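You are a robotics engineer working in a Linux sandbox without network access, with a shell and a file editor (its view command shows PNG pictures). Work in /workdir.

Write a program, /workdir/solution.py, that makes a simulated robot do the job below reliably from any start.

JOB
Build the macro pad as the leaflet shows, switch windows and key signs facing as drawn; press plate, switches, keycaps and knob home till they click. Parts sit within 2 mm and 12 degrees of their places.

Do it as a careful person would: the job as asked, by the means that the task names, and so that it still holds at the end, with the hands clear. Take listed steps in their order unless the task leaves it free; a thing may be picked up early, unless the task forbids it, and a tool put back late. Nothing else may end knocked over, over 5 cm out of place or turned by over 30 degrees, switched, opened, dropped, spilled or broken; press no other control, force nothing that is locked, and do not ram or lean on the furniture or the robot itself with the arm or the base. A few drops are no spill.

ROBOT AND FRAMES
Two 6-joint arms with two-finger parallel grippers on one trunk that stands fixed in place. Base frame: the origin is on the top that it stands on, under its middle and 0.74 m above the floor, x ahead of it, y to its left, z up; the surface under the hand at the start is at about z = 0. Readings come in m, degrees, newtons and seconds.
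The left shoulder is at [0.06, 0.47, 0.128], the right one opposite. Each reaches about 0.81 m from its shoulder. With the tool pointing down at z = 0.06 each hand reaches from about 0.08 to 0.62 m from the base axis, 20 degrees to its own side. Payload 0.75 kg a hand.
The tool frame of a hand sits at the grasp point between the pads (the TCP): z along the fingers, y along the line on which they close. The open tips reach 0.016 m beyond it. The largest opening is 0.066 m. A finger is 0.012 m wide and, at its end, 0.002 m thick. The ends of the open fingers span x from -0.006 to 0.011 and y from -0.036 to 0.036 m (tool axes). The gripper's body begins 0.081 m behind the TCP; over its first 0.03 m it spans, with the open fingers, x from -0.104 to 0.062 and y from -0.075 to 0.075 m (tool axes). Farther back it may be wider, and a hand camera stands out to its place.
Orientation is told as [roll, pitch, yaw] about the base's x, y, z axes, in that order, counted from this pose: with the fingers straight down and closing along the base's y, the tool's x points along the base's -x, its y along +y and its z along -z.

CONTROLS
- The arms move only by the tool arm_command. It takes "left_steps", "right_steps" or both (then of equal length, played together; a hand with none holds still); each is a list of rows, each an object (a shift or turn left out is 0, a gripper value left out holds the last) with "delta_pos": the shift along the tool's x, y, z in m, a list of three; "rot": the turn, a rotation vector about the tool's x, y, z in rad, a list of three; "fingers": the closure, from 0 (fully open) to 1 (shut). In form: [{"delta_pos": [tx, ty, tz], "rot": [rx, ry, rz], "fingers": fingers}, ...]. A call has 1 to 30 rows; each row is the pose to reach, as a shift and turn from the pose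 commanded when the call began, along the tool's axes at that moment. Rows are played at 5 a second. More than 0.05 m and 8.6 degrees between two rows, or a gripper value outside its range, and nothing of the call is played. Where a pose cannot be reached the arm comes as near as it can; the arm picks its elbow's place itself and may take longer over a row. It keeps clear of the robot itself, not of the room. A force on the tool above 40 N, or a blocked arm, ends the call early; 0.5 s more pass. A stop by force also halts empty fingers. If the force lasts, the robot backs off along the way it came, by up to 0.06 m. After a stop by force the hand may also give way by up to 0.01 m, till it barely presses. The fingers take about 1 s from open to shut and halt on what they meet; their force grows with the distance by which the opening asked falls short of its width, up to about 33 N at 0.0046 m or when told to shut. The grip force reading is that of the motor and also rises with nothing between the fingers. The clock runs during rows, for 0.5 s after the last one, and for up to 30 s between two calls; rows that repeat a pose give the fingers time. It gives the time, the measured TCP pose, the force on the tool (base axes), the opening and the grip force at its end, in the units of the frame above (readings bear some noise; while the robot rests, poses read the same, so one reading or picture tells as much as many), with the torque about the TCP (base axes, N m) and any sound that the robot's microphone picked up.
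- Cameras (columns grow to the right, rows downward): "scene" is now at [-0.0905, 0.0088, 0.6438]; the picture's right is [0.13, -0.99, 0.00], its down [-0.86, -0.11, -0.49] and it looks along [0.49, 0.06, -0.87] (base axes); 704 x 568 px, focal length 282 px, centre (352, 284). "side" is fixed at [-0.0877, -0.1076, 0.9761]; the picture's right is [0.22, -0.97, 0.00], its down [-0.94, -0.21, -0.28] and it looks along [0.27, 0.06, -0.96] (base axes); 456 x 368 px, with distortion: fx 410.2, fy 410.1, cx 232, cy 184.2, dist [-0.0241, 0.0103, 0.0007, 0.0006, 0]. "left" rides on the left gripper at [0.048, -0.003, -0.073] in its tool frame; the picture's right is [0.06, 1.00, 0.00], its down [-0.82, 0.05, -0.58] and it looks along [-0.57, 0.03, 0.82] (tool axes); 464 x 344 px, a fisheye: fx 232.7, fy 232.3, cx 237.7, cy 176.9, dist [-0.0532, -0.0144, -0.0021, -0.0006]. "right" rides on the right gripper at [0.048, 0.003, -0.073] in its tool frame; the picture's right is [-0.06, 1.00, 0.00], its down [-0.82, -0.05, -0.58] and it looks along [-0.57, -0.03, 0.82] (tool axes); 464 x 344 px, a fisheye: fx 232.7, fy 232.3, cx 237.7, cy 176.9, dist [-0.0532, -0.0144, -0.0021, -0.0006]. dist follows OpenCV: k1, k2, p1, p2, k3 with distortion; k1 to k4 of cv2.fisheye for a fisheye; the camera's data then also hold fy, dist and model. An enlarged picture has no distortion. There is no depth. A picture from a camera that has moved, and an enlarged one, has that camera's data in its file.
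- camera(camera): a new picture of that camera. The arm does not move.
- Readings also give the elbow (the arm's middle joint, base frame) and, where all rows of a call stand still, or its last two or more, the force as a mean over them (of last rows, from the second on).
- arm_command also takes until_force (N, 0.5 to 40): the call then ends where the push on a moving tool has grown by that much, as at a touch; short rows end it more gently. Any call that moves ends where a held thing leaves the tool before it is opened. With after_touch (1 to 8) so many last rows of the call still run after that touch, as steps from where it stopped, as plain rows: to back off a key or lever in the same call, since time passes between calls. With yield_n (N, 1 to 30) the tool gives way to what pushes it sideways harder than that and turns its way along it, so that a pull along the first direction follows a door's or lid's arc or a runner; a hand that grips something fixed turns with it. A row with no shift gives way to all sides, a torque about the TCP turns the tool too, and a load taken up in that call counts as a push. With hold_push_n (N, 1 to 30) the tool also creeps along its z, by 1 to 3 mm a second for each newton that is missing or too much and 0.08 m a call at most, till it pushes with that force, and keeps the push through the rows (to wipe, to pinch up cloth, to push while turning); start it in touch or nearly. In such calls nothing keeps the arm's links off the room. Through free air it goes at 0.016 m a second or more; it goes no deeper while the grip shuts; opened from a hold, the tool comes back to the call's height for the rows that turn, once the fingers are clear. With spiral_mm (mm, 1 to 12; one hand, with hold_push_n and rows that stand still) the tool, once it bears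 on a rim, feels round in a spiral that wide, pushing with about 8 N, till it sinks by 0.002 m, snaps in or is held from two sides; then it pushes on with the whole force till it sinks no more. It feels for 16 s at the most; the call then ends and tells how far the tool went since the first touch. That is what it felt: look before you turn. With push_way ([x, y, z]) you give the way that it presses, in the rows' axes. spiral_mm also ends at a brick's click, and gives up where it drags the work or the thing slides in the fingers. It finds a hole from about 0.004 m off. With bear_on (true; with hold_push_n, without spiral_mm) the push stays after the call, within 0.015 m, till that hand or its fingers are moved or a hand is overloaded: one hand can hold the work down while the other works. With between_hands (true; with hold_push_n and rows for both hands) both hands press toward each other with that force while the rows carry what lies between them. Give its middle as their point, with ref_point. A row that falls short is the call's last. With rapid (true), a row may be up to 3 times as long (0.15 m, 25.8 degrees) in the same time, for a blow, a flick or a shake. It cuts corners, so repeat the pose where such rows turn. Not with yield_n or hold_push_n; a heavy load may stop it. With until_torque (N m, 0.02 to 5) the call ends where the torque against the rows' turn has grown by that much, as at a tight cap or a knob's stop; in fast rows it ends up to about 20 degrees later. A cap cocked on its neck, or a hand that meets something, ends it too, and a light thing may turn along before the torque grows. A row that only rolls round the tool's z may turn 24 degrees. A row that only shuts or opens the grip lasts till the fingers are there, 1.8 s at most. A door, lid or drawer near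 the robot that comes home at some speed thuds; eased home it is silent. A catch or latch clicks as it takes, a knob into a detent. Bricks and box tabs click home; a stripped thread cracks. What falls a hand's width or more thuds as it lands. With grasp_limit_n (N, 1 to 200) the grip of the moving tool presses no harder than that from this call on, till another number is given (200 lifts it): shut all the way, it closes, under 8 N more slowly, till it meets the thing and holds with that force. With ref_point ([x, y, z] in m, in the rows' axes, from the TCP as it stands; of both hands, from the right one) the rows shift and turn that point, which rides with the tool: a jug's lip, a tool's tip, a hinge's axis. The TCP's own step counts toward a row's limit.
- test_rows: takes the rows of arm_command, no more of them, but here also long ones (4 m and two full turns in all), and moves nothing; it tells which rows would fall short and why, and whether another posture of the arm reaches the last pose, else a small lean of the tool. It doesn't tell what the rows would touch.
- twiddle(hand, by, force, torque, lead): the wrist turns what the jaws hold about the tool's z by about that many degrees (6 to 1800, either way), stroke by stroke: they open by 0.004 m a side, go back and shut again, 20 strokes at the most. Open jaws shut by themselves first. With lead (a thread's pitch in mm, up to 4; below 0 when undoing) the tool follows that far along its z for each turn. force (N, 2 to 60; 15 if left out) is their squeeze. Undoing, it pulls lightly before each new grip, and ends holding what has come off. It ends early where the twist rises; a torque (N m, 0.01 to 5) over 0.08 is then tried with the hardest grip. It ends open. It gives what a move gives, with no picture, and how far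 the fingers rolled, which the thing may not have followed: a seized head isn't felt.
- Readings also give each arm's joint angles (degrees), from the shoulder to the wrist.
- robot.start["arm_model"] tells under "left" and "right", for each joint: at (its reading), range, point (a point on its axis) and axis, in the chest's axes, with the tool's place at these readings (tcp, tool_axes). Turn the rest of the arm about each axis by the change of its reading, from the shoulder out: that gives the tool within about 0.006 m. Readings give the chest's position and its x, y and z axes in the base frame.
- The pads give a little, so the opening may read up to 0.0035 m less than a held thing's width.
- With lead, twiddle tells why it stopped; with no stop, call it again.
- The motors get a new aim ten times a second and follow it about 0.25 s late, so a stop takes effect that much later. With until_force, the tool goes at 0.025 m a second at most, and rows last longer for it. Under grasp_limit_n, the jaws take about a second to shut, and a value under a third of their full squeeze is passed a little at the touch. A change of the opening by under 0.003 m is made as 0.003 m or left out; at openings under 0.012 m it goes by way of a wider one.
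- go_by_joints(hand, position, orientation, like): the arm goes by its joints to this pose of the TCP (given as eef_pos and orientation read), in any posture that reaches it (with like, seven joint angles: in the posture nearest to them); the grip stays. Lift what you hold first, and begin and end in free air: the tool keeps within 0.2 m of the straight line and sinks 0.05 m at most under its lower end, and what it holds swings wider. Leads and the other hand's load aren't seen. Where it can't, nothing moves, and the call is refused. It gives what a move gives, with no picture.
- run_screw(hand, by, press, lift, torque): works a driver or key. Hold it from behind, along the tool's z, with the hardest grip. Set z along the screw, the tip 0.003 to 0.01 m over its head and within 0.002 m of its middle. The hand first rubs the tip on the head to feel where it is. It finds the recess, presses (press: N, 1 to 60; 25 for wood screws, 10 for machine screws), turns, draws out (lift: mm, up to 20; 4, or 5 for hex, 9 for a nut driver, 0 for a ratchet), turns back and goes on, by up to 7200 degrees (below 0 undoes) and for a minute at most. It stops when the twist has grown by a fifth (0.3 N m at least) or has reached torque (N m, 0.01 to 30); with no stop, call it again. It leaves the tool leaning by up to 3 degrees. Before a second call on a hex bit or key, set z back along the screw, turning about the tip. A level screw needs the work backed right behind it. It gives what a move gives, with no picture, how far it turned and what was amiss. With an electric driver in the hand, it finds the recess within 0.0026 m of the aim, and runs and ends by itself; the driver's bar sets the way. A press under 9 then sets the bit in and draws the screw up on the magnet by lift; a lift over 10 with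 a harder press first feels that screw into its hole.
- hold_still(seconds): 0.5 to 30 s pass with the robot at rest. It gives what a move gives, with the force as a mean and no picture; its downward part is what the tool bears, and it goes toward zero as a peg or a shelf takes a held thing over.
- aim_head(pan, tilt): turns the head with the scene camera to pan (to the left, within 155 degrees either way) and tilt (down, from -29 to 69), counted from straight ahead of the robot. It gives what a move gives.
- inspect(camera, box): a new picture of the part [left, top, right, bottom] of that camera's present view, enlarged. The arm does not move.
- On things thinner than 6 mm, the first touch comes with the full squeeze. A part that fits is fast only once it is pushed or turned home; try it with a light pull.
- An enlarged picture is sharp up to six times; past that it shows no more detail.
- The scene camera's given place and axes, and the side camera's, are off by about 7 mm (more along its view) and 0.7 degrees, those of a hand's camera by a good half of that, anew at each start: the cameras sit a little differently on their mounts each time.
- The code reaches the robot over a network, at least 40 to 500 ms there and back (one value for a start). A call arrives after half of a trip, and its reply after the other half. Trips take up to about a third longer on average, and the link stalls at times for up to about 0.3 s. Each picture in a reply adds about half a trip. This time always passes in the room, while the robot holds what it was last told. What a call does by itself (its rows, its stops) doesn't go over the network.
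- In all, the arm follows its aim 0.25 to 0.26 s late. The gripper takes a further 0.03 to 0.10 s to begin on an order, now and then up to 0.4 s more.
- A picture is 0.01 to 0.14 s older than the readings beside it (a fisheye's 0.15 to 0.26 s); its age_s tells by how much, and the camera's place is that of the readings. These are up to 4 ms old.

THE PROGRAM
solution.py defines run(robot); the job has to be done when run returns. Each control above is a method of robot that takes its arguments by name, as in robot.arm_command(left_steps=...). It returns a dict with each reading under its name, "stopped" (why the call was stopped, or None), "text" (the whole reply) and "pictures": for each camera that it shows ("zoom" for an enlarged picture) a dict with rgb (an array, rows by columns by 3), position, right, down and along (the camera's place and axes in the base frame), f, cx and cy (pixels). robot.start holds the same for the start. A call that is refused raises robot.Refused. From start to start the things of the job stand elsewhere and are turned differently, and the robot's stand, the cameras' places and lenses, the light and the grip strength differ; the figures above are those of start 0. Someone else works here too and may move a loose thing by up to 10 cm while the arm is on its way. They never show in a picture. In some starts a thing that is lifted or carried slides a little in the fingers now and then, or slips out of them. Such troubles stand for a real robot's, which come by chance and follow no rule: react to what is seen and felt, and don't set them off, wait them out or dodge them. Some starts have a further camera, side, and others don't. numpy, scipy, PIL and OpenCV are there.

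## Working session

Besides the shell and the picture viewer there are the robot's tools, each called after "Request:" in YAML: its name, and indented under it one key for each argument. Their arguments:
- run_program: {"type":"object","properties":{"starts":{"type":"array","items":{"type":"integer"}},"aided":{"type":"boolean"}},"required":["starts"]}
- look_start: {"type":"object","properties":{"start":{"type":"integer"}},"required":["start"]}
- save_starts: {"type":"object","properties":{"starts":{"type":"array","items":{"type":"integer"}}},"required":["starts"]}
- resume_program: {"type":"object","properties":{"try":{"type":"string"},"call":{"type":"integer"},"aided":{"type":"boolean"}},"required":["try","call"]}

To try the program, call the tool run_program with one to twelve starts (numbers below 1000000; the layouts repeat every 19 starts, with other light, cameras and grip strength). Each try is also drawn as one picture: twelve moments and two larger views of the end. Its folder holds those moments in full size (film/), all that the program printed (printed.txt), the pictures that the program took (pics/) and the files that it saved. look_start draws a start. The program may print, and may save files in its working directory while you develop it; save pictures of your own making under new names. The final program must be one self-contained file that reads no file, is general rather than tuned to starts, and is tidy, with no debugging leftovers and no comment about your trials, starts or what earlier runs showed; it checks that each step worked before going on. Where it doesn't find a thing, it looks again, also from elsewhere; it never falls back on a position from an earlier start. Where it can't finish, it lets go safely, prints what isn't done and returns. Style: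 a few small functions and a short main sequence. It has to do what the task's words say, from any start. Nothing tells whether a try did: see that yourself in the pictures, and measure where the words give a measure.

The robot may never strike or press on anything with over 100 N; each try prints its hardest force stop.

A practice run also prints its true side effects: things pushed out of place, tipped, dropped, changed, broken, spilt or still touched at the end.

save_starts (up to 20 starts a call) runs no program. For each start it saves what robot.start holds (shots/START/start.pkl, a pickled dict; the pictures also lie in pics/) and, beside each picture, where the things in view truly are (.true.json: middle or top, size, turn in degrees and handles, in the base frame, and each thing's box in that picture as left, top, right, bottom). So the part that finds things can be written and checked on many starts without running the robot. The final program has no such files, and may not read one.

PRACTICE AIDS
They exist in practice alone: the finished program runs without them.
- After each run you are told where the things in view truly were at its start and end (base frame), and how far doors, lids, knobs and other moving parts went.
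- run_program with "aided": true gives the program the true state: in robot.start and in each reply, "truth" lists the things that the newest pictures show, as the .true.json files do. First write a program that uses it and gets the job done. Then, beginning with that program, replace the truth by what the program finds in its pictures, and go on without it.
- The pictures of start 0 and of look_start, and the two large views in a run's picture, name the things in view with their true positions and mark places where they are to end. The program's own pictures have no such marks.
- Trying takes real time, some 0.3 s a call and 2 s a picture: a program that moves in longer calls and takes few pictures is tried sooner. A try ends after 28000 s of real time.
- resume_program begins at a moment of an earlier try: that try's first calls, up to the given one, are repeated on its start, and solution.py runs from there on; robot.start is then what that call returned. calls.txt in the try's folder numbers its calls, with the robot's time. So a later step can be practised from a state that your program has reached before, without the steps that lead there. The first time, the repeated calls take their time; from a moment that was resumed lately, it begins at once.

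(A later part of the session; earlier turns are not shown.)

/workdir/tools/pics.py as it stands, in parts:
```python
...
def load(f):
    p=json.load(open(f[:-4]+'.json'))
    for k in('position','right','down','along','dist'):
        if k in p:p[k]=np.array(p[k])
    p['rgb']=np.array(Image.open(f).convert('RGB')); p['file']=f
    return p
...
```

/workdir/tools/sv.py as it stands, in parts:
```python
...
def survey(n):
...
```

```bash
cd /workdir; cat src/d_parts.py src/e_find.py; cat tools/dev.py tools/sv.py; cat /tmp/m.py; cat tools/lib1.py
```

```text
# ---------------------------------------------------------------- the kit
# Pad frame: origin in the middle of the fitted plate's top face, x to the right, y to the back.

KEYS = dict(zip(["white", "green", "teal", "purple", "red", "orange", "yellow", "pink"], 19.05 * np.array(
    [(-3.25, -.5), (-2.25, -.5), (-1.25, -.5), (-.25, -.5), (1.25, -.5), (3.25, -.5), (2.25, -.5), (2.25, .5)])))
SHAFT = np.array([9.525, 12])
RIM, MAT, TABLE = 1.5, -19.5, -29.5
ARROW = [[(4.7, 0), (.2, 4), (.2, -4)], [(.3, 1.55), (.3, -1.55), (-4.6, 1.55), (-4.6, -1.55)]]
SIGNS = {
    "white": ("black", 0, [[(0, 4.7), (-4.7, .2), (4.7, .2)], [(-2.9, .3), (2.9, .3), (-2.9, -4.2), (2.9, -4.2)]]),
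    "green": ("light", 0, [[(4.3, 0), (-3.2, 4.3), (-3.2, -4.3)]]),
    "teal": ("light", 0, [[(1.8, 0), (-4.5, 4), (-4.5, -4)], [(2.1, 3.9), (2.1, -3.9), (4.2, 3.9), (4.2, -3.9)]]),
    "purple": ("light", 0, [[(-4.4, 1.8), (-4.4, -1.8), (0, 1.8), (0, -1.8)],
                            [(-1.4, 1.8), (-1.4, -1.8), (2.7, 4.7), (2.7, -4.7)]]),
    "red": ("light", 180, ARROW), "orange": ("black", 0, ARROW),
    "yellow": ("black", -90, ARROW), "pink": ("black", 90, ARROW)}


def case_solids():
    shell = np.array(box(169.4, 62.4, MAT, RIM, r=4.4))
    solids = [("black", box(161, 62.2, MAT, MAT + 8.9)), ("brass", box(99.6, 24.4, MAT, MAT + 9.6)),
              ("brass", slab((-70.6, -34), (-32, -30), (MAT + 8, MAT + 15.3)))]
    for s in (-1, 1):
        solids += [("rim", np.maximum(shell, [78.3, -99, -99]) * [s, 1, 1]),
                   ("black", slab((78.25 * s, 79 * s), (-25.4, 25.4), (MAT, RIM - .05))),
                   ("wood", slab((-78.7, 78.7), (32.3 * s, 38.3 * s), (MAT, MAT + 6))),
                   ("wood", slab((85.7 * s, 91.7 * s), (-24.4, 24.4), (MAT, MAT + 6)))]
        for t in (-1, 1):
            solids += [("rim", slab((15 * s, 78.3 * s), (25.4 * t, 31.2 * t), (MAT, RIM))),
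                       ("black", slab((15.05 * s, 78.3 * s), (25.35 * t, 26 * t), (MAT, RIM - .05)))]
    return solids


def jig_solids():
    return case_solids() + [("mat", slab((-290, 290), (-100, 131.5), (TABLE, MAT)))] + [
        ("black", slab((117, 270.5), (y - 5.5, y + 5.5), (MAT, MAT + 6))) for y in (60, 104)] + [
        ("wood", slab((x - 3, x + 3), (-48.5, -17.5), (MAT, MAT + 6.5))) for x in (-240, -150)]


def board_solids():
    holes = [("black", disc(size, -1, .02, at=key + at, n=8)) for key in KEYS.values()
             for size, at in ((4, (0, 0)), (3, (-3.81, 2.54)), (3, (2.54, 5.08)))]
    return holes + [("board", box(148, 42, -1.6, 0, r=1)), ("steel", disc(6, 0, 20, at=SHAFT)),
                    ("steel", np.array(box(12, 12, 0, 3)) + [*SHAFT, 0])]


def plate_solids():
    h, (x, y) = 7.15, KEYS["pink"]
    bars = np.sort([-78, 78, *(key[0] + side for key in list(KEYS.values())[:7] for side in (-h, h))])
    pieces = [((-78, 78), ys) for ys in ((-25, -y - h), (h - y, y - h), (y + h, 25))]
    pieces += [(xs, (y - h, y + h)) for xs in ((-78, x - h), (x + h, 78))]
    pieces += [(xs, (-y - h, h - y)) for xs in bars.reshape(-1, 2)]
    return [("brass", slab(xs, ys, (-1.5, 0))) for xs, ys in pieces] + [("black", disc(9, -1, .02, at=SHAFT))]


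def switch_solids(colour):
    return [("black", box(15.6, 15.6, 0, .95, r=.5)),
            ("black", box(13.65, 13.65, 0, -3.1, r=.5) + box(12.13, 12.13, -5.07, r=.5)),
            ("black", disc(3.75, -5, -7.2, n=8) + disc(2.2, -8.07, n=8)),
            ("black", slab((-3.15, 3.15), (-3.58, -7.33), (1, 3.64)) + slab((-3.15, 3.15), (-3.58, -5.7), [6.17])),
            (colour + " top", box(14.65, 14.65, .95, r=.7) + box(14.1, 14.1, 3.64, r=.7) + box(11.08, 11.08, 6.07, r=.7)),
            (colour + " stem", box(7, 5.47, 6, 6.37)), (colour + " stem", box(4, 1.2, 6, 10.3)),
            (colour + " stem", box(1.2, 4, 6, 10.3)),
            *(("brass", np.array(box(1.5, .4, -5, -8)) + pin) for pin in ((-3.81, 2.54, 0), (2.54, 5.08, 0)))]


def cap_solids(colour):
    ink, heading, shapes = SIGNS[colour]
    sign = [(ink, [(x, y, z) for x, y in shape for z in (10, 10.82)]) for shape in shapes]
    return placed(sign, turn(Z * heading)) + [
        (colour, box(18, 18, 0, r=.9) + box(17.66, 17.66, 2.88, r=.94) + box(14.3, 14.3, 10.78, r=1.2)),
        (colour + " shade", box(15.6, 15.6, -.02, 1)), (colour, disc(5.6, -.04, 1))]


def knob_solids():
    return [("steel shade", disc(17, 0, 14, n=24)), ("steel", disc(16, 13, 14.6, n=24)), ("black", disc(6.4, -.02, 1))]


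def finger_solids(opening):
    """Both fingers, counted from the point midway between their tips, in the tool's axes."""
    return [("black", slab((-5.07, 5.07), s * (opening / 2 + np.array([0, 1.64])), [0])
             + slab((-18.4, 12.4), s * (opening / 2 + np.array([3.7, 20.9])), [-40])) for s in (-1, 1)]


SWITCHES = ["red switch", "blue switch"]
MODELS = {"jig": Model(jig_solids(), 3), "board": Model(board_solids(), 1.5), "plate": Model(plate_solids(), 1.5),
          "knob": Model(knob_solids()), **{name: Model(switch_solids(name.split()[0])) for name in SWITCHES},
          **{colour + " cap": Model(cap_solids(colour)) for colour in KEYS}}
SMALL = list(MODELS)[3:]

# ---------------------------------------------------------------- recognising loose parts

GRID = np.stack(np.meshgrid(*[1.5 * (np.arange(26) - 12.5)] * 2, [0]), -1)[:, :, 0]
OPPONENT = np.array([(.58, .58, .58), (1.4, -1.4, 0), (.8, .8, -1.6)], "f4").T


def patterns(patches):
    """Band-passed brightness and colour of square patches, for every small shift, as unit vectors."""
    patches = np.asarray(patches, "f4") @ OPPONENT
    bands = gaussian_filter(patches, (0, .6, .6, 0)) - gaussian_filter(patches, (0, 3, 3, 0))
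    windows = np.lib.stride_tricks.sliding_window_view(bands, (20, 20), (1, 2))
    return unit(windows.reshape(len(patches), 7, 7, -1))


def drawing(model, axes):
    """The model as seen along the z of these axes, lit from the front."""
    points = carry(shift(model.middle) @ axes, GRID.reshape(-1, 3) - 30 * Z)
    fine = [model.cast(points + axes[:3, :2] @ d, np.tile(axes[:3, 2], (len(points), 1)))[1]
            for d in ((.2, .55), (-.55, .2), (-.2, -.55), (.55, -.2))]
    return TINT[np.array(fine)].mean(0).reshape(GRID.shape)


@lru_cache(None)
def gallery(name, n=200):
    z, around = np.linspace(-1, 1, 2 * n + 1)[1::2], np.arange(n) * np.pi * (3 - 5 ** .5)
    axes = [swing(Z, (r * np.cos(a), r * np.sin(a), h)) for h, r, a in zip(z, np.sqrt(1 - z * z), around)]
    return axes, patterns([drawing(MODELS[name], a) for a in axes])[:, 3, 3].copy()


def patches(view, frames):
    uv = np.vstack([view.pixels(carry(T, GRID)) for T in frames])
    grain = max(1., .75 * view.f / frames[0][2, 3])
    small = cv2.resize(view.soft, None, fx=1 / grain, fy=1 / grain, interpolation=cv2.INTER_AREA)
    sampled = cv2.remap(small, ((uv + .5) / grain - .5).astype("f4"), None, cv2.INTER_LINEAR,
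                        borderMode=cv2.BORDER_REPLICATE)
    return patterns(sampled.reshape(-1, *GRID.shape))


def likeness(view, model, T):
    """How much the picture looks like the model in this pose, up to 1."""
    middle = carry(T, model.middle)
    sight = shift(middle) @ swing(Z, middle)
    drawn = patterns([drawing(model, frame((inv(T) @ sight)[:3, :3]))])
    return float(drawn[0, 3, 3] @ patches(view, [sight])[0, 3, 3])


def recognise(view, point, names, others=(), tries=6):
    """The part that best explains the picture round a point: (score, name, pose)."""
    frames = [shift(point) @ swing(Z, point) @ turn(Z * roll) for roll in range(0, 360, 15)]
    seen, guesses = patches(view, frames).reshape(24 * 49, -1), []
    for name in names:
        axes, drawn = gallery(name)
        match = (drawn @ seen.T).reshape(-1, 49)
        for k in np.argsort(-match.max(1))[:60]:
            v, u = divmod(match[k].argmax(), 7)
            T = frames[k % 24] @ shift(1.5 * u - 4.5, 1.5 * v - 4.5, 0) @ inv(shift(MODELS[name].middle) @ axes[k // 24])
            guesses.append((match[k].max(), name, T))
    distinct, fits = [], []
    for match, name, T in sorted(guesses, key=lambda guess: -guess[0]):
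        axes = T[:3, 2:3] if name == "knob" else T[:3, :3]
        if len(fits) < tries and not any(n == name and (a * axes).sum(0).min() > .85 for n, a in distinct):
            distinct.append((name, axes))
            T, score = view.fit(MODELS[name], T, others, slack=(8, 15))
            fits.append((score * likeness(view, MODELS[name], T), name, T,score,match))
    return max(fits, key=lambda fit: fit[0])


def spots(view, camera, height, ignore=()):
    """Places on a level plane, as camera points, where something of a part's size stands out."""
    rays = view.rays(view.size * np.array([(0., 0), (0, 1), (1, 0), (1, 1)])) @ camera[:3, :3].T
    corners = camera[:2, 3] + rays[:, :2] * ((height - camera[2, 3]) / np.minimum(rays[:, 2], -.2))[:, None]
    ground = np.stack(np.meshgrid(*map(np.arange, corners.min(0), corners.max(0)), [height]), -1)[:, :, 0]
    ground = carry(inv(camera), ground)
    uv = view.pixels(ground).astype("f4")
    top = cv2.remap(view.soft, uv, None, cv2.INTER_LINEAR, borderMode=cv2.BORDER_REPLICATE)
    plain = cv2.medianBlur((255 * top).astype("u1"), 45) / np.float32(255)
    odd = np.minimum(np.linalg.norm((top - plain) @ OPPONENT, axis=2) / .12, 1)
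    odd *= ((uv > 0) & (uv < view.size)).all(2)
    if ignore:
        depth, label = view.trace(ignore, uv[odd > .2])
        odd[odd > .2] *= (label <= 1) | (np.linalg.norm(unit(top[odd > .2]) - unit(TINT[label]), axis=1) > .12)
    odd = cv2.GaussianBlur(odd, (0, 0), 4)
    peaks = (odd == cv2.dilate(odd, np.ones((13, 13)))) & (odd > .3)
    return ground[peaks],odd[peaks],odd
import sys,pickle,time,glob; sys.path.insert(0,'/workdir/tools')
for f in sorted(glob.glob('/workdir/src/*.py')): exec(compile(open(f).read(),f,'exec'))
from pics import pic, load, mont
np.set_printoptions(precision=2,suppress=True,linewidth=170)
def draw(view,model,T,others=(),s=2,crop=230,more=()):
    im=cv2.resize((255*np.clip(view.soft,0,1)**1.4).astype('u1'),None,fx=s,fy=s,interpolation=cv2.INTER_CUBIC)
    for m,t,col in [*[(m,t,(255,0,255)) for m,t in more],(model,T,(0,255,0))]:
        Q,n,c=view.outline(m,t,[o for o in others if o[0] is not m]); uv=view.pixels(carry(t,Q))
        for u in uv:
            u=np.round((u+.5)*s-.5).astype(int); im[max(u[1],0):u[1]+2,max(u[0],0):u[0]+2]=col
    if crop:
        c=np.clip((view.pixels(carry(T,model.middle))*s).astype(int),0,view.size*s); r=crop
        im=cv2.copyMakeBorder(im,r,r,r,r,0)[c[1]:c[1]+2*r,c[0]:c[0]+2*r]
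    return im
def tune(build,par,data,free,deltas=(.3,.15,.07)):
    """data: list of [view,key,T,others]"""
    def score(p,keep=False):
        tot=0; Ms={}
        for i,d in enumerate(data):
            if d[1] not in Ms: Ms[d[1]]=build(d[1],p)
            T,q=d[0].fit(Ms[d[1]],d[2],d[3] if len(d)>3 else (),reaches=(.5,)); tot+=q
            if keep:d[2]=T
        return tot/len(data)
    for dl in deltas:
        score(par,True); best=score(par)
        for k in free:
            for s in(1,-1):
                moved=False
                for _ in range(5):
                    p=dict(par); p[k]=round(p[k]+s*dl,2); q=score(p)
                    if q>best+1e-4: best=q; par.update(p); moved=True
                    else: break
                if moved: break
        print(dl,round(best,3),{k:par[k] for k in free},flush=True)
    score(par,True)
import pickle,glob,numpy as np,cv2,sys
sys.path.insert(0,'/workdir/tools')
from mont import mont
def survey(n):
    L=pickle.load(open(glob.glob(f'/workdir/runs/01[34]_start{n}/log.pkl')[0],'rb'))
    tiles=[l['pic'] for l in L if l['name']=='tile']
    cx=max(t['cx'] for t in tiles); cy=max(t['cy'] for t in tiles); f=tiles[0]['f']
    W=int(max(cx-t['cx'] for t in tiles))+704; H=int(max(cy-t['cy'] for t in tiles))+568
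    M=np.zeros((H,W,3),'u1')
    for t in tiles:
        cv2.warpAffine(t['rgb'],np.array([[1,0,cx-t['cx']],[0,1,cy-t['cy']]]),(W,H),M,cv2.INTER_LINEAR,cv2.BORDER_TRANSPARENT)
    return dict(tiles[0],rgb=M,cx=cx,cy=cy),L[0]['truth'],L
if __name__=='__main__':
    mont([survey(n)[2][-1]['pic']['rgb'][200:,100:] for n in range(19,38)],n=4,scale=.7,names=range(19,38))
    p,t,L=survey(31); print([(l['pic']['f'],l['pic']['cx'],l['pic']['cy']) for l in L]); from PIL import Image; Image.fromarray(p['rgb']).save('/tmp/b.png')
exec(open('tools/dev.py').read())
from sv import survey
Js=pickle.load(open('/tmp/J.pkl','rb'))
t0=time.time(); [gallery(n) for n in SMALL]; print('gallery',time.time()-t0)
res={}
for n in map(int,sys.argv[1:]):
    p,t,L=survey(n); v=View(p); t0=time.time(); J=Js[n]
    c=np.array(t[1]['centre'])*1000-[60,195,0]; cam=shift(c[0],c[1],29.5)@turn(-90*Z)@inv(J)
    P,o,odd=spots(v,cam,12,[(MODELS['jig'],J)]); W=carry(cam,P); k=(W[:,0]<c[0]+200)&(np.abs(W[:,1])<400); P=P[k];W=W[k];o=o[k]; t1=time.time()
    R=[recognise(v,x,SMALL) for x in P]; print(n,len(P),t1-t0,time.time()-t1)
    res[n]=(cam,R,o)
    ims=[];names=[]
    for r,oo in sorted(zip(R,o),key=lambda r:-r[0][0])[:30]:
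        ims.append(draw(v,MODELS[r[1]],r[2],s=4,crop=90)); names.append('%s %.2f %.2f %.2f'%(r[1][:7],r[0],r[3],oo))
    mont(ims,n=10,names=names)
import pickle, time
R0=np.diag([-1.,1,-1])
DOWN=frame(R0)
def readT(r,hand): return frame(Rotation.from_euler('xyz',r[hand+'_orientation'],degrees=True).as_matrix()@R0,1000*np.array(r[hand+'_eef_pos']))
def camT(p): return frame(Rotation.from_matrix(np.c_[p['right'],p['down'],p['along']]).as_matrix(),1000*np.array(p['position']))
LOG=[]
class Arm:
    def __init__(s,robot,hand):
        s.robot,s.hand,s.last=robot,hand,robot.start
        m=robot.start['arm_model'][hand]; k=[0,1,3,4,5,6]; chest=1000*np.array(robot.start['chest position'])
        s.at=np.array(m['at'])[k]; s.range=np.array(m['range'])[k]; s.axis=unit(np.array(m['axis'])[k]); s.point=1000*np.array(m['point'])[k]+chest
        s.T0=frame(Rotation.from_matrix(np.array(m['tool_axes']).T).as_matrix(),1000*np.array(m['tcp'])+chest)
        s.lens=robot.start['pictures'][hand]; s.mount=inv(s.T)@camT(s.lens)
    T=property(lambda s:readT(s.last,s.hand))
    q=property(lambda s:np.array(s.last[s.hand+'_joint angles'])[[0,1,3,4,5,6]])
    F=property(lambda s:np.array(s.last[s.hand+'_ft_force']))
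    w=property(lambda s:1000*s.last[s.hand+'_gripper_width'])
    def fk(s,q):
        T=np.eye(4); A=[];P=[]
        for R,a,p in zip(Rotation.from_rotvec(s.axis*(q-s.at)[:,None],degrees=True).as_matrix(),s.axis,s.point):
            A.append(T[:3,:3]@a); P.append(carry(T,p)); T=T@frame(R,p-R@p)
        T=T@s.T0; A=np.array(A)
        return T,np.vstack([np.cross(A,T[:3,3]-P).T*np.pi/180,A.T])
    def ik(s,G):
        q=s.at.copy()
        for _ in range(40):
            T,J=s.fk(q); e=np.r_[G[:3,3]-T[:3,3],twist(G@inv(T))[3:]]
            if np.abs(e).max()<.05:
                q=(q+180)%360-180
                return q if ((q>s.range[:,0]+3)&(q<s.range[:,1]-3)).all() else None
            d=np.linalg.solve(J.T@J+.002*np.eye(6),J.T@e); q=q+d*min(1,30/np.abs(d).max())
    def rows(s,rows,**k):
        s.last=s.robot.arm_command(**{s.hand+'_steps':rows},**k); return s.last
    def step(s,D,fingers=None,pace=30,hold=0,**k):
        v=twist(D); n=int(max(1,np.ceil(np.linalg.norm(v[:3])/pace),np.ceil(np.linalg.norm(v[3:])/8)))
        rows=[{'delta_pos':(v[:3]*min(1,(i+1)/n)/1000).tolist(),'rot':np.radians(v[3:]*min(1,(i+1)/n)).tolist()} for i in range(n+hold)]
        if fingers is not None:
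            for r in rows:r['fingers']=fingers
        return s.rows(rows,**k)
    def go(s,G,**k): return s.step(inv(s.T)@G,**k)
    def slide(s,d,**k): return s.step(shift(s.T[:3,:3].T@np.array(d,float)),**k)
    def travel(s,G):
        qa,qb=s.q,s.ik(G); pa=s.T[:3,3]
        if qb is None: return None
        n=int(np.ceil(np.abs(qb-qa).max()/100))
        for i in range(1,n+1):
            t=i/n; s.go(frame(s.fk(qa+t*(qb-qa))[0][:3,:3],pa+t*(G[:3,3]-pa)))
        return s.last
    def grip(s,w,n=1,**k): return s.rows([{'fingers':float(np.clip(1-w/66,0,1))}]*n,**k)
    def px(s,P):
        x,y,z=carry(inv(s.mount),P); p=s.lens; r=np.hypot(x,y); t=np.arctan2(r,z); k=p['dist']; td=t*(1+k[0]*t**2+k[1]*t**4+k[2]*t**6+k[3]*t**8)
        return p['f']*td*x/r+p['cx'],p['fy']*td*y/r+p['cy']
    def snap(s,name,P,w):
        u,v=s.px(P); u=np.clip(u,w/2,464-w/2); v=np.clip(v,w/2,344-w/2)
        r=s.robot.inspect(camera=s.hand,box=[float(x) for x in(u-w/2,v-w/2,u+w/2,v+w/2)]); p=r['pictures']['zoom']
        LOG.append(dict(name=name,cam=s.hand,pic=p,read={k:v for k,v in s.last.items() if k!='pictures'},truth=r.get('truth'),mount=s.mount))
        return p
    def lookat(s,name,P,w): return s.snap(name,carry(inv(s.T),P),w)
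def tool(p,yaw=0,pitch=0,roll=0): return shift(p)@turn(Z*yaw)@turn(Y*pitch)@turn(X*roll)@DOWN
def run(robot):
    try: main(robot)
    finally: pickle.dump(LOG,open('log.pkl','wb'))
def sync(A,p,yaw=0,pitch=0,roll=0):
    G=tool(p,yaw,pitch,roll); rpy=Rotation.from_matrix(G[:3,:3]@R0).as_euler('xyz',degrees=True)
    A.last=A.robot.go_by_joints(hand=A.hand,position=(G[:3,3]/1000).tolist(),orientation=rpy.tolist()); A.cmd=G; return G
def play(A,Gs,fingers=None,**k):
    rows=[]
    for G in Gs:
        v=twist(inv(A.cmd)@G); rows.append({'delta_pos':(v[:3]/1000).tolist(),'rot':np.radians(v[3:]).tolist()})
        if fingers is not None: rows[-1]['fingers']=fingers
    A.rows(rows,**k); A.cmd=Gs[-1]; return A.last
def rec(A,name,**k): LOG.append(dict(name=name,cam=A.hand,cmd=A.cmd.copy(),read={k:v for k,v in A.last.items() if k not in('pictures','truth')},**k))
```

View /tmp/a.png

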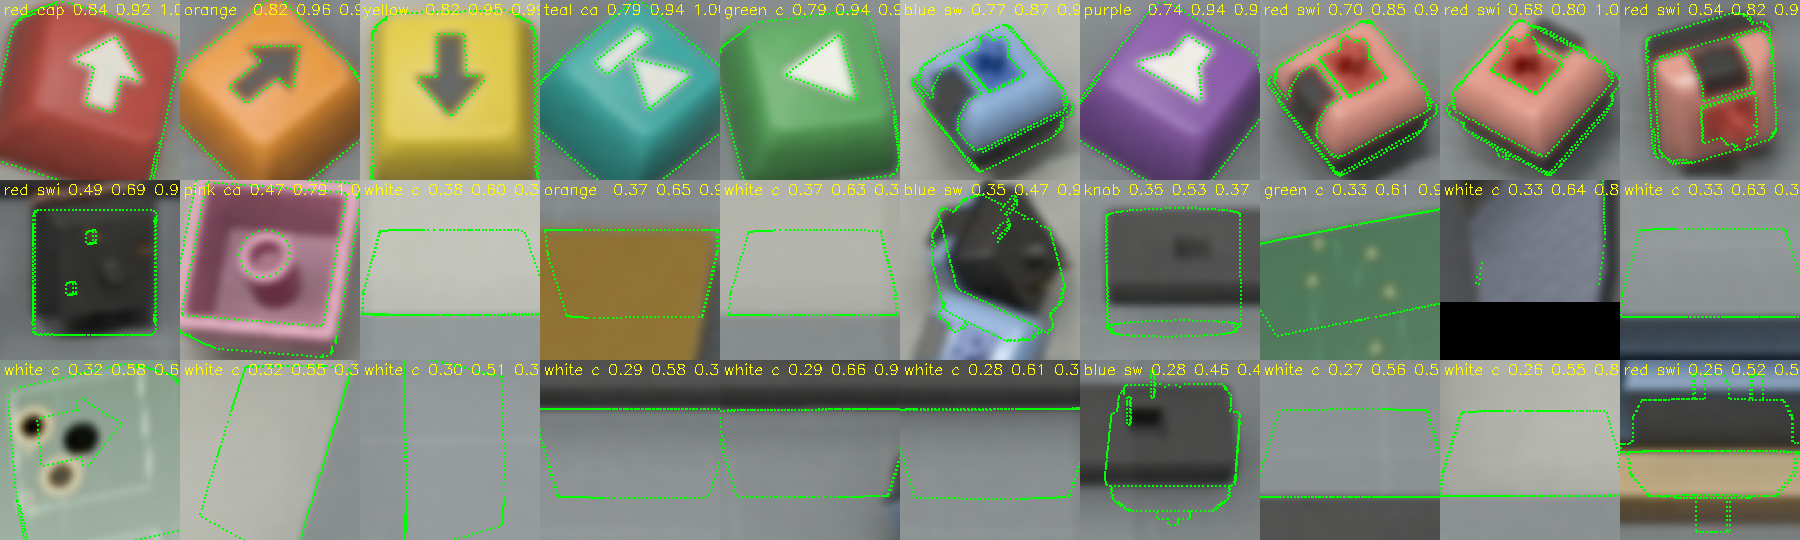

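```bash
cd /workdir; cat tools/mont.py tools/pics.py; ls shots | head -30; ls runs; cat solution.py | tail -30; ls start0/pics
```

```text
import sys,pickle,numpy as np,cv2
from PIL import Image
def mont(ims,out='/tmp/a.png',n=3,names=None,scale=1):
    h=max(i.shape[0] for i in ims); w=max(i.shape[1] for i in ims)
    M=np.zeros((h*((len(ims)+n-1)//n),w*n,3),'u1')
    for i,im in enumerate(ims):
        im=np.ascontiguousarray(im).copy()
        if im.ndim==2: im=np.dstack([im]*3)
        if names: cv2.putText(im,str(names[i]),(3,14),0,0.5,(255,255,0),1)
        M[i//n*h:i//n*h+im.shape[0],i%n*w:i%n*w+im.shape[1]]=im
    if scale!=1: M=cv2.resize(M,None,fx=scale,fy=scale,interpolation=cv2.INTER_AREA if scale<1 else cv2.INTER_CUBIC)
    Image.fromarray(M).save(out)
if __name__=='__main__':
    L=pickle.load(open(sys.argv[1]+'/log.pkl','rb'))
    sel=eval('np.r_['+sys.argv[2]+']') if len(sys.argv)>2 else range(len(L))
    L=[L[i] for i in sel]
    mont([l['pic']['rgb'] for l in L],names=[f"{i} {l['name']}" for i,l in zip(sel,L)],n=int(sys.argv[3]) if len(sys.argv)>3 else 3,scale=float(sys.argv[4]) if len(sys.argv)>4 else 1)
import sys,glob,json,numpy as np
from PIL import Image
sys.path.insert(0,'/workdir/tools')
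from mont import mont
def load(f):
    p=json.load(open(f[:-4]+'.json'))
    for k in('position','right','down','along','dist'):
        if k in p:p[k]=np.array(p[k])
    p['rgb']=np.array(Image.open(f).convert('RGB')); p['file']=f
    return p
def pic(run,n):
    return load([f for f in sorted(glob.glob(f'/workdir/runs/{run:03d}_*/pics/{n:03d}_*.png'))][0])
if __name__=='__main__':
    run=int(sys.argv[1]); sel=eval('np.r_['+sys.argv[2]+']')
    fs=[f for n in sel for f in sorted(glob.glob(f'/workdir/runs/{run:03d}_*/pics/{n:03d}_*.png'))]
    mont([load(f)['rgb'] for f in fs],names=[f.split('/')[-1] for f in fs],n=int(sys.argv[3]) if len(sys.argv)>3 else 4,scale=float(sys.argv[4]) if len(sys.argv)>4 else 1)
0
1
10
11
12
13
14
15
16
17
18
2
3
4
5
6
7
8
9
002_start1
003_start1
004_start1
005_start1
006_start1
007_start1
008_start1
008_start12
008_start3
009_start1
009_start12
009_start3
010_start1
010_start12
010_start3
011_start1
012_start1
013_start19
013_start20
013_start21
013_start22
013_start23
013_start24
013_start25
013_start26
013_start27
013_start28
014_start29
014_start30
014_start31
014_start32
014_start33
014_start34
014_start35
014_start36
014_start37
        return p['f']*td*x/r+p['cx'],p['fy']*td*y/r+p['cy']
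    def snap(s,name,P,w):
        u,v=s.px(P); u=np.clip(u,w/2,464-w/2); v=np.clip(v,w/2,344-w/2)
        r=s.robot.inspect(camera=s.hand,box=[float(x) for x in(u-w/2,v-w/2,u+w/2,v+w/2)]); p=r['pictures']['zoom']
        LOG.append(dict(name=name,cam=s.hand,pic=p,read={k:v for k,v in s.last.items() if k!='pictures'},truth=r.get('truth'),mount=s.mount))
        return p
    def lookat(s,name,P,w): return s.snap(name,carry(inv(s.T),P),w)
def tool(p,yaw=0,pitch=0,roll=0): return shift(p)@turn(Z*yaw)@turn(Y*pitch)@turn(X*roll)@DOWN
def run(robot):
    try: main(robot)
    finally: pickle.dump(LOG,open('log.pkl','wb'))
def sync(A,p,yaw=0,pitch=0,roll=0):
    G=tool(p,yaw,pitch,roll); rpy=Rotation.from_matrix(G[:3,:3]@R0).as_euler('xyz',degrees=True)
    A.last=A.robot.go_by_joints(hand=A.hand,position=(G[:3,3]/1000).tolist(),orientation=rpy.tolist()); A.cmd=G; return G
def play(A,Gs,fingers=None,**k):
    rows=[]
    for G in Gs:
        v=twist(inv(A.cmd)@G); rows.append({'delta_pos':(v[:3]/1000).tolist(),'rot':np.radians(v[3:]).tolist()})
        if fingers is not None: rows[-1]['fingers']=fingers
    A.rows(rows,**k); A.cmd=Gs[-1]; return A.last
def rec(A,name,**k): LOG.append(dict(name=name,cam=A.hand,cmd=A.cmd.copy(),read={k:v for k,v in A.last.items() if k not in('pictures','truth')},**k))
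def main(robot):
    L=Arm(robot,'left'); R=Arm(robot,'right')
    sync(R,[300,-450,250]); sync(L,[300,450,250])
    robot.aim_head(pan=0,tilt=60)
    r=robot.camera(camera='scene'); LOG.append(dict(name='scene',pic=r['pictures']['scene'],truth=r.get('truth')))
    for v in (196,306):
        for u in (148,282,416):
            r=robot.inspect(camera='scene',box=[u,v,u+141,v+114]); LOG.append(dict(name='tile',pic=r['pictures']['zoom'],box=(u,v)))
    r=robot.inspect(camera='scene',box=[310,120,451,234]); LOG.append(dict(name='leaflet',pic=r['pictures']['zoom']))
000_left.json
000_left.png
000_right.json
000_right.png
000_scene.json
000_scene.png
000_side.json
000_side.png
```

```bash
cd /workdir; cat > /tmp/v.py <<'E'
exec(open('tools/dev.py').read())
from sv import survey
from PIL import Image
p,t,L=survey(int(sys.argv[1])); Image.fromarray(p['rgb']).save('/tmp/b.png'); print(p['rgb'].shape,p['f'])
for x in t: print({k:(np.round(v,3).tolist() if not isinstance(v,(str,dict)) else v) for k,v in x.items()} )
E
OMP_NUM_THREADS=1 python3 /tmp/v.py 23
```

```text
(1116, 2039, 3) 1528.3
{'name': 'green circuit board', 'centre': [0.184, 0.246, 0.021], 'size': [0.148, 0.042, 0.022], 'yaw': 13.0, 'tilt': 8, 'foot_top_z': [0.0, 0.041]}
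{'name': 'brass switch plate', 'centre': [0.35, 0.295, 0.018], 'size': [0.156, 0.05, 0.002], 'yaw': -90.0, 'tilt': 0, 'foot_top_z': [0.017, 0.019]}
{'name': 'red pad switch', 'centre': [0.374, 0.008, 0.019], 'size': [0.016, 0.016, 0.018], 'yaw': -147.0, 'tilt': 0, 'foot_top_z': [0.01, 0.028]}
{'name': 'red pad switch', 'centre': [0.323, -0.04, 0.018], 'size': [0.016, 0.016, 0.018], 'yaw': 109.0, 'tilt': 73, 'foot_top_z': [0.008, 0.028]}
{'name': 'red pad switch', 'centre': [0.367, 0.139, 0.019], 'size': [0.016, 0.016, 0.018], 'yaw': 57.0, 'tilt': 0, 'foot_top_z': [0.01, 0.028]}
{'name': 'red pad switch', 'centre': [0.374, -0.151, 0.017], 'size': [0.016, 0.016, 0.018], 'yaw': 99.0, 'tilt': 123, 'foot_top_z': [0.006, 0.029]}
{'name': 'blue pad switch', 'centre': [0.437, 0.021, 0.009], 'size': [0.016, 0.016, 0.018], 'yaw': -147.0, 'tilt': 0, 'foot_top_z': [0.0, 0.018]}
{'name': 'blue pad switch', 'centre': [0.436, -0.047, 0.008], 'size': [0.016, 0.016, 0.018], 'yaw': 156.0, 'tilt': 31, 'foot_top_z': [-0.004, 0.02]}
{'name': 'blue pad switch', 'centre': [0.454, -0.05, 0.007], 'size': [0.016, 0.016, 0.018], 'yaw': -22.0, 'tilt': 123, 'foot_top_z': [-0.004, 0.019]}
{'name': 'blue pad switch', 'centre': [0.367, -0.127, 0.017], 'size': [0.016, 0.016, 0.018], 'yaw': 92.0, 'tilt': 123, 'foot_top_z': [0.006, 0.029]}
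{'name': 'white pad keycap', 'centre': [0.161, -0.132, 0.006], 'size': [0.018, 0.018, 0.011], 'yaw': -170.0, 'tilt': 180, 'foot_top_z': [0.0, 0.011]}
{'name': 'green pad keycap', 'centre': [0.241, -0.119, 0.016], 'size': [0.018, 0.018, 0.011], 'yaw': 98.0, 'tilt': 0, 'foot_top_z': [0.01, 0.021]}
{'name': 'teal pad keycap', 'centre': [0.291, -0.176, 0.016], 'size': [0.018, 0.018, 0.011], 'yaw': 41.0, 'tilt': 0, 'foot_top_z': [0.01, 0.021]}
{'name': 'purple pad keycap', 'centre': [0.291, -0.137, 0.016], 'size': [0.018, 0.018, 0.011], 'yaw': 143.0, 'tilt': 0, 'foot_top_z': [0.01, 0.021]}
{'name': 'red pad keycap', 'centre': [0.199, -0.238, 0.006], 'size': [0.018, 0.018, 0.011], 'yaw': 160.0, 'tilt': 0, 'foot_top_z': [0.0, 0.011]}
{'name': 'yellow pad keycap', 'centre': [0.129, 0.028, 0.006], 'size': [0.018, 0.018, 0.011], 'yaw': -89.0, 'tilt': 0, 'foot_top_z': [0.0, 0.011]}
```

View /tmp/b.png

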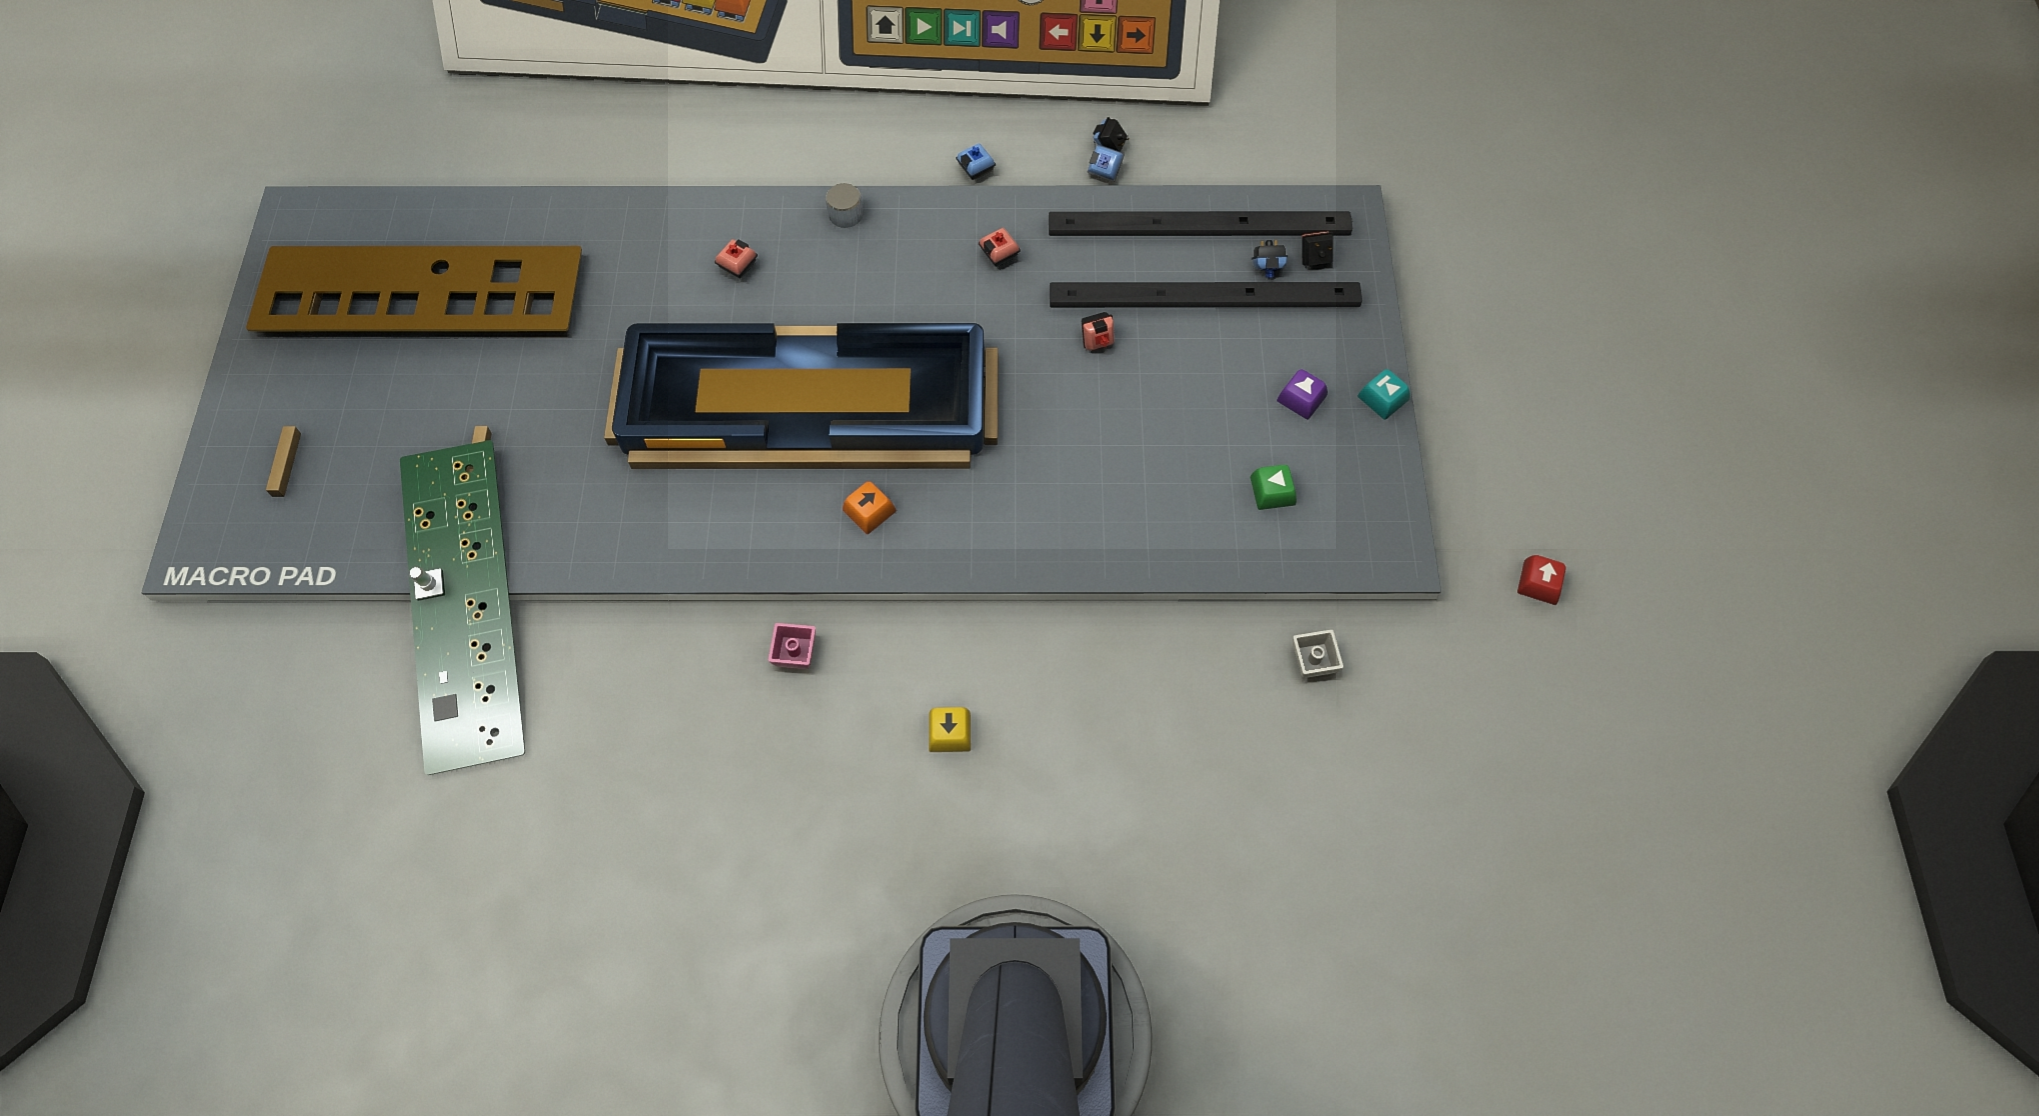

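```bash
cd /workdir; ls /tmp/*.py /tmp/*.pkl; python3 - <<'E'
import pickle,numpy as np
np.set_printoptions(precision=1,suppress=True,linewidth=170)
L=pickle.load(open('runs/009_start1/log.pkl','rb'))
print(len(L))
for i,l in enumerate(L): print(i,l['name'],l['cam'],np.array(l['read'][l['cam']+'_eef_pos'])*1000,l['read'][l['cam']+'_orientation'],l['read'][l['cam']+'_gripper_width']) if i<60 else 0
E
grep -l 009 /tmp/*.py
```

```text
/tmp/J.pkl
/tmp/Ts.pkl
/tmp/arm.pkl
/tmp/e.py
/tmp/jig.pkl
/tmp/k.py
/tmp/m.py
/tmp/t.py
/tmp/t0.py
/tmp/t2.py
/tmp/v.py
69
0 finger 66 left [300.8 447.4 108. ] [-0.7, 0.3, 0.0] 0.0661
1 finger 40 left [300.3 447.6 107.5] [-0.7, 0.3, 0.0] 0.0399
2 finger 20 left [300.2 447.6 107.5] [-0.7, 0.3, 0.0] 0.0201
3 finger 10 left [300.1 447.6 107.4] [-0.7, 0.3, 0.0] 0.0099
4 finger 66 right [ 297.7 -417.4  108.2] [0.6, 0.4, 0.0] 0.0661
5 finger 40 right [ 297.8 -417.7  108.2] [0.7, 0.4, 0.1] 0.0399
6 finger 20 right [ 297.9 -418.2  108.2] [0.5, 0.4, 0.1] 0.0201
7 finger 10 right [ 297.8 -417.8  108.1] [0.7, 0.4, 0.1] 0.0099
8 pose -90 0 0 left [350.9 284.   70.4] [-0.2, 0.5, -89.7] 0.0657
9 pose -90 0 -25 left [350.1 300.9  68.8] [-0.3, -24.8, -90.7] 0.0657
10 pose -90 25 10 left [329.5 279.9  72. ] [25.2, 9.3, -89.5] 0.0657
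11 pose -90 -25 10 left [370.4 276.6  70.7] [-24.2, 10.3, -89.8] 0.0657
12 pose -45 0 0 left [323.6 271.1  66.6] [-0.6, 0.9, -45.1] 0.0657
13 pose -45 0 -25 left [309.4 283.5  71.4] [0.1, -25.3, -45.0] 0.0657
14 pose -45 25 10 left [312.5 257.7  72. ] [24.9, 9.4, -44.9] 0.0657
15 pose -45 -25 10 left [341.  280.2  70.8] [-24.3, 10.2, -45.0] 0.0657
16 pose 0 0 0 left [311.4 243.3  66.9] [-0.1, 0.8, -0.2] 0.0657
17 pose 0 0 -25 left [295.1 245.5  70.3] [0.2, -25.0, 0.6] 0.0657
18 pose 0 25 10 left [315.8 227.8  73. ] [24.6, 9.0, -0.6] 0.0657
19 pose 0 -25 10 left [319.5 262.2  66.6] [-24.4, 11.2, -0.1] 0.0657
20 pose 45 0 0 left [320.4 218.9  73.1] [-0.9, 0.1, 45.2] 0.0657
21 pose 45 0 -25 left [310.8 205.6  70.8] [-0.2, -25.0, 45.1] 0.0657
22 pose 45 25 10 left [341.1 208.1  70.9] [24.7, 9.3, 44.9] 0.0657
23 pose 45 -25 10 left [313.8 232.6  66.6] [-23.9, 10.6, 44.7] 0.0657
24 pose 90 0 0 left [350.1 209.6  72.4] [-0.7, 0.3, 90.6] 0.0657
25 pose 90 0 -25 left [350.1 188.2  70.3] [0.5, -24.7, 89.6] 0.0657
26 pose 90 25 10 left [371.5 209.3  70.3] [24.2, 9.7, 90.0] 0.0657
27 pose 90 -25 10 left [329.3 215.1  67.9] [-23.7, 9.5, 90.8] 0.0657
28 pose 140 25 10 left [384.5 239.8  73.7] [24.5, 10.9, 139.0] 0.0657
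29 pose 140 -25 10 left [363.  209.6  70.6] [-25.4, 10.3, 140.1] 0.0657
30 step [0. 0. 0.] left [349.9 274.1  70.4] [0.8, -1.0, -89.8] 0.0657
31 step [1. 0. 0.] left [349.9 274.6  69.4] [0.7, -0.9, -89.8] 0.0657
32 step [1. 0. 0.] left [350.2 275.1  68.6] [0.6, -0.8, -89.7] 0.0657
33 step [1. 0. 0.] left [350.5 275.7  67.4] [0.4, -0.7, -89.7] 0.0657
34 step [1. 0. 0.] left [351.1 276.3  66.3] [0.3, -0.6, -89.6] 0.0657
35 step [1. 0. 0.] left [351.7 276.2  66.7] [0.3, -0.6, -89.7] 0.0657
36 step [-1. -0. -0.] left [351.9 276.1  66.8] [0.4, -0.6, -89.6] 0.0657
37 step [-1. -0. -0.] left [352.1 276.   66.9] [0.4, -0.6, -89.6] 0.0657
38 step [-1. -0. -0.] left [352.2 276.   66.9] [0.4, -0.6, -89.7] 0.0657
39 step [-1. -0. -0.] left [352.2 276.   66.9] [0.4, -0.6, -89.6] 0.0657
40 step [-1. -0. -0.] left [351.7 275.5  66.7] [0.4, -0.6, -89.6] 0.0657
41 step [-1. -0. -0.] left [350.3 275.1  65.9] [0.3, -0.6, -89.7] 0.0657
42 step [-1. -0. -0.] left [348.6 274.5  65.4] [0.2, -0.5, -89.7] 0.0657
43 step [0. 0. 0.] left [348.5 274.6  65.3] [0.2, -0.5, -89.7] 0.0657
44 step [0. 1. 0.] left [348.5 274.8  64.9] [0.2, -0.5, -89.7] 0.0657
45 step [0. 1. 0.] left [348.1 276.1  64.2] [0.1, -0.4, -89.7] 0.0657
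46 step [0. 1. 0.] left [348.5 277.3  63.6] [0.1, -0.4, -89.7] 0.0657
47 step [0. 1. 0.] left [348.8 278.1  63.7] [0.1, -0.4, -89.7] 0.0657
48 step [0. 1. 0.] left [349.  278.6  63.7] [0.1, -0.4, -89.7] 0.0657
49 step [-0. -1. -0.] left [348.8 278.8  63.7] [0.1, -0.4, -89.7] 0.0657
50 step [-0. -1. -0.] left [348.7 278.9  63.7] [0.1, -0.4, -89.7] 0.0657
51 step [-0. -1. -0.] left [347.9 278.1  64. ] [0.0, -0.4, -89.7] 0.0657
52 step [-0. -1. -0.] left [347.3 277.   64. ] [0.1, -0.4, -89.7] 0.0657
53 step [-0. -1. -0.] left [346.9 276.7  64.1] [0.0, -0.3, -89.7] 0.0657
54 step [-0. -1. -0.] left [346.8 275.8  64.8] [0.0, -0.3, -89.7] 0.0657
55 step [-0. -1. -0.] left [346.6 275.3  64.9] [0.0, -0.3, -89.7] 0.0657
56 step [0. 0. 0.] left [346.8 275.1  65.1] [0.1, -0.3, -89.7] 0.0657
57 step [0. 0. 1.] left [346.9 274.9  65.3] [0.1, -0.4, -89.7] 0.0657
58 step [0. 0. 1.] left [346.7 275.1  65.4] [0.0, -0.3, -89.7] 0.0657
59 step [0. 0. 1.] left [346.2 275.4  65.7] [-0.2, -0.2, -89.7] 0.0657
/tmp/t2.py
```

```bash
cd /workdir; cat /tmp/t2.py; python3 -c "
import pickle
d=pickle.load(open('/tmp/arm.pkl','rb')); print(type(d), list(d)[:5] if isinstance(d,dict) else len(d))
"
```

```text
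exec(open('tools/vis.py').read())
import pickle
np.set_printoptions(precision=1,suppress=True,linewidth=200)
M=plate(); F=fingers(66); OUT={}
for s,P in((1,(350,245,18.5)),(3,(300,195,18.5)),(12,(350,195,18.5))):
    L=pickle.load(open(f'runs/009_start{s}/log.pkl','rb')); W=shift(P)@turn(Z*-90)
    v=View(L[0]['pic']); tip,q,_,_=fit(v,F,inv(L[0]['mount'])@shift(4,0,17),sigma=(5,5,5,.3,.3,.3),reaches=(6,4,2,1,.5)); rows=[]
    for l in L[8:]:
        v=View(l['pic']); T=inv(v.T)@W
        T,q,r,w=fit(v,M,T,others=[(F,tip)],reaches=(8,8,6,4,3,2,1,.7))
        cam=W@inv(T); rd=readT(l['read'],'left')
        rows.append(dict(name=l['name'],q=np.array(l['read']['left_joint angles'])[[0,1,3,4,5,6]],cam=cam,camread=v.T,read=rd,tip=tip,score=q,F=l['read']['left_ft_force'],mount=l['mount']))
        true=cam@inv(l['mount']); pr=v.T@inv(l['mount'])
        if s==1 and (l['name'][0]=='p'): print(f"{l['name']:18s}{q:.2f}",rows[-1]['q'],'err pos',true[:3,3]-pr[:3,3],'rot',twist(true@inv(pr))[3:],'pic-read',pr[:3,3]-rd[:3,3])
    OUT[s]=rows
    if s in(1,3):
      st=[r for r in rows if r['name'][0]=='s']; o=st[0]
      for r in st: print(f"{r['name']:20s}{r['score']:.2f} read",(r['read'][:3,3]-o['read'][:3,3]),'picread',((r['camread']@r['tip'])-(o['camread']@o['tip']))[:3,3],'true',((r['cam']@r['tip'])-(o['cam']@o['tip']))[:3,3],twist(r['cam']@inv(o['cam']))[3:])
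pickle.dump(OUT,open('/tmp/arm.pkl','wb'))
<class 'dict'> [1, 3, 12]
```

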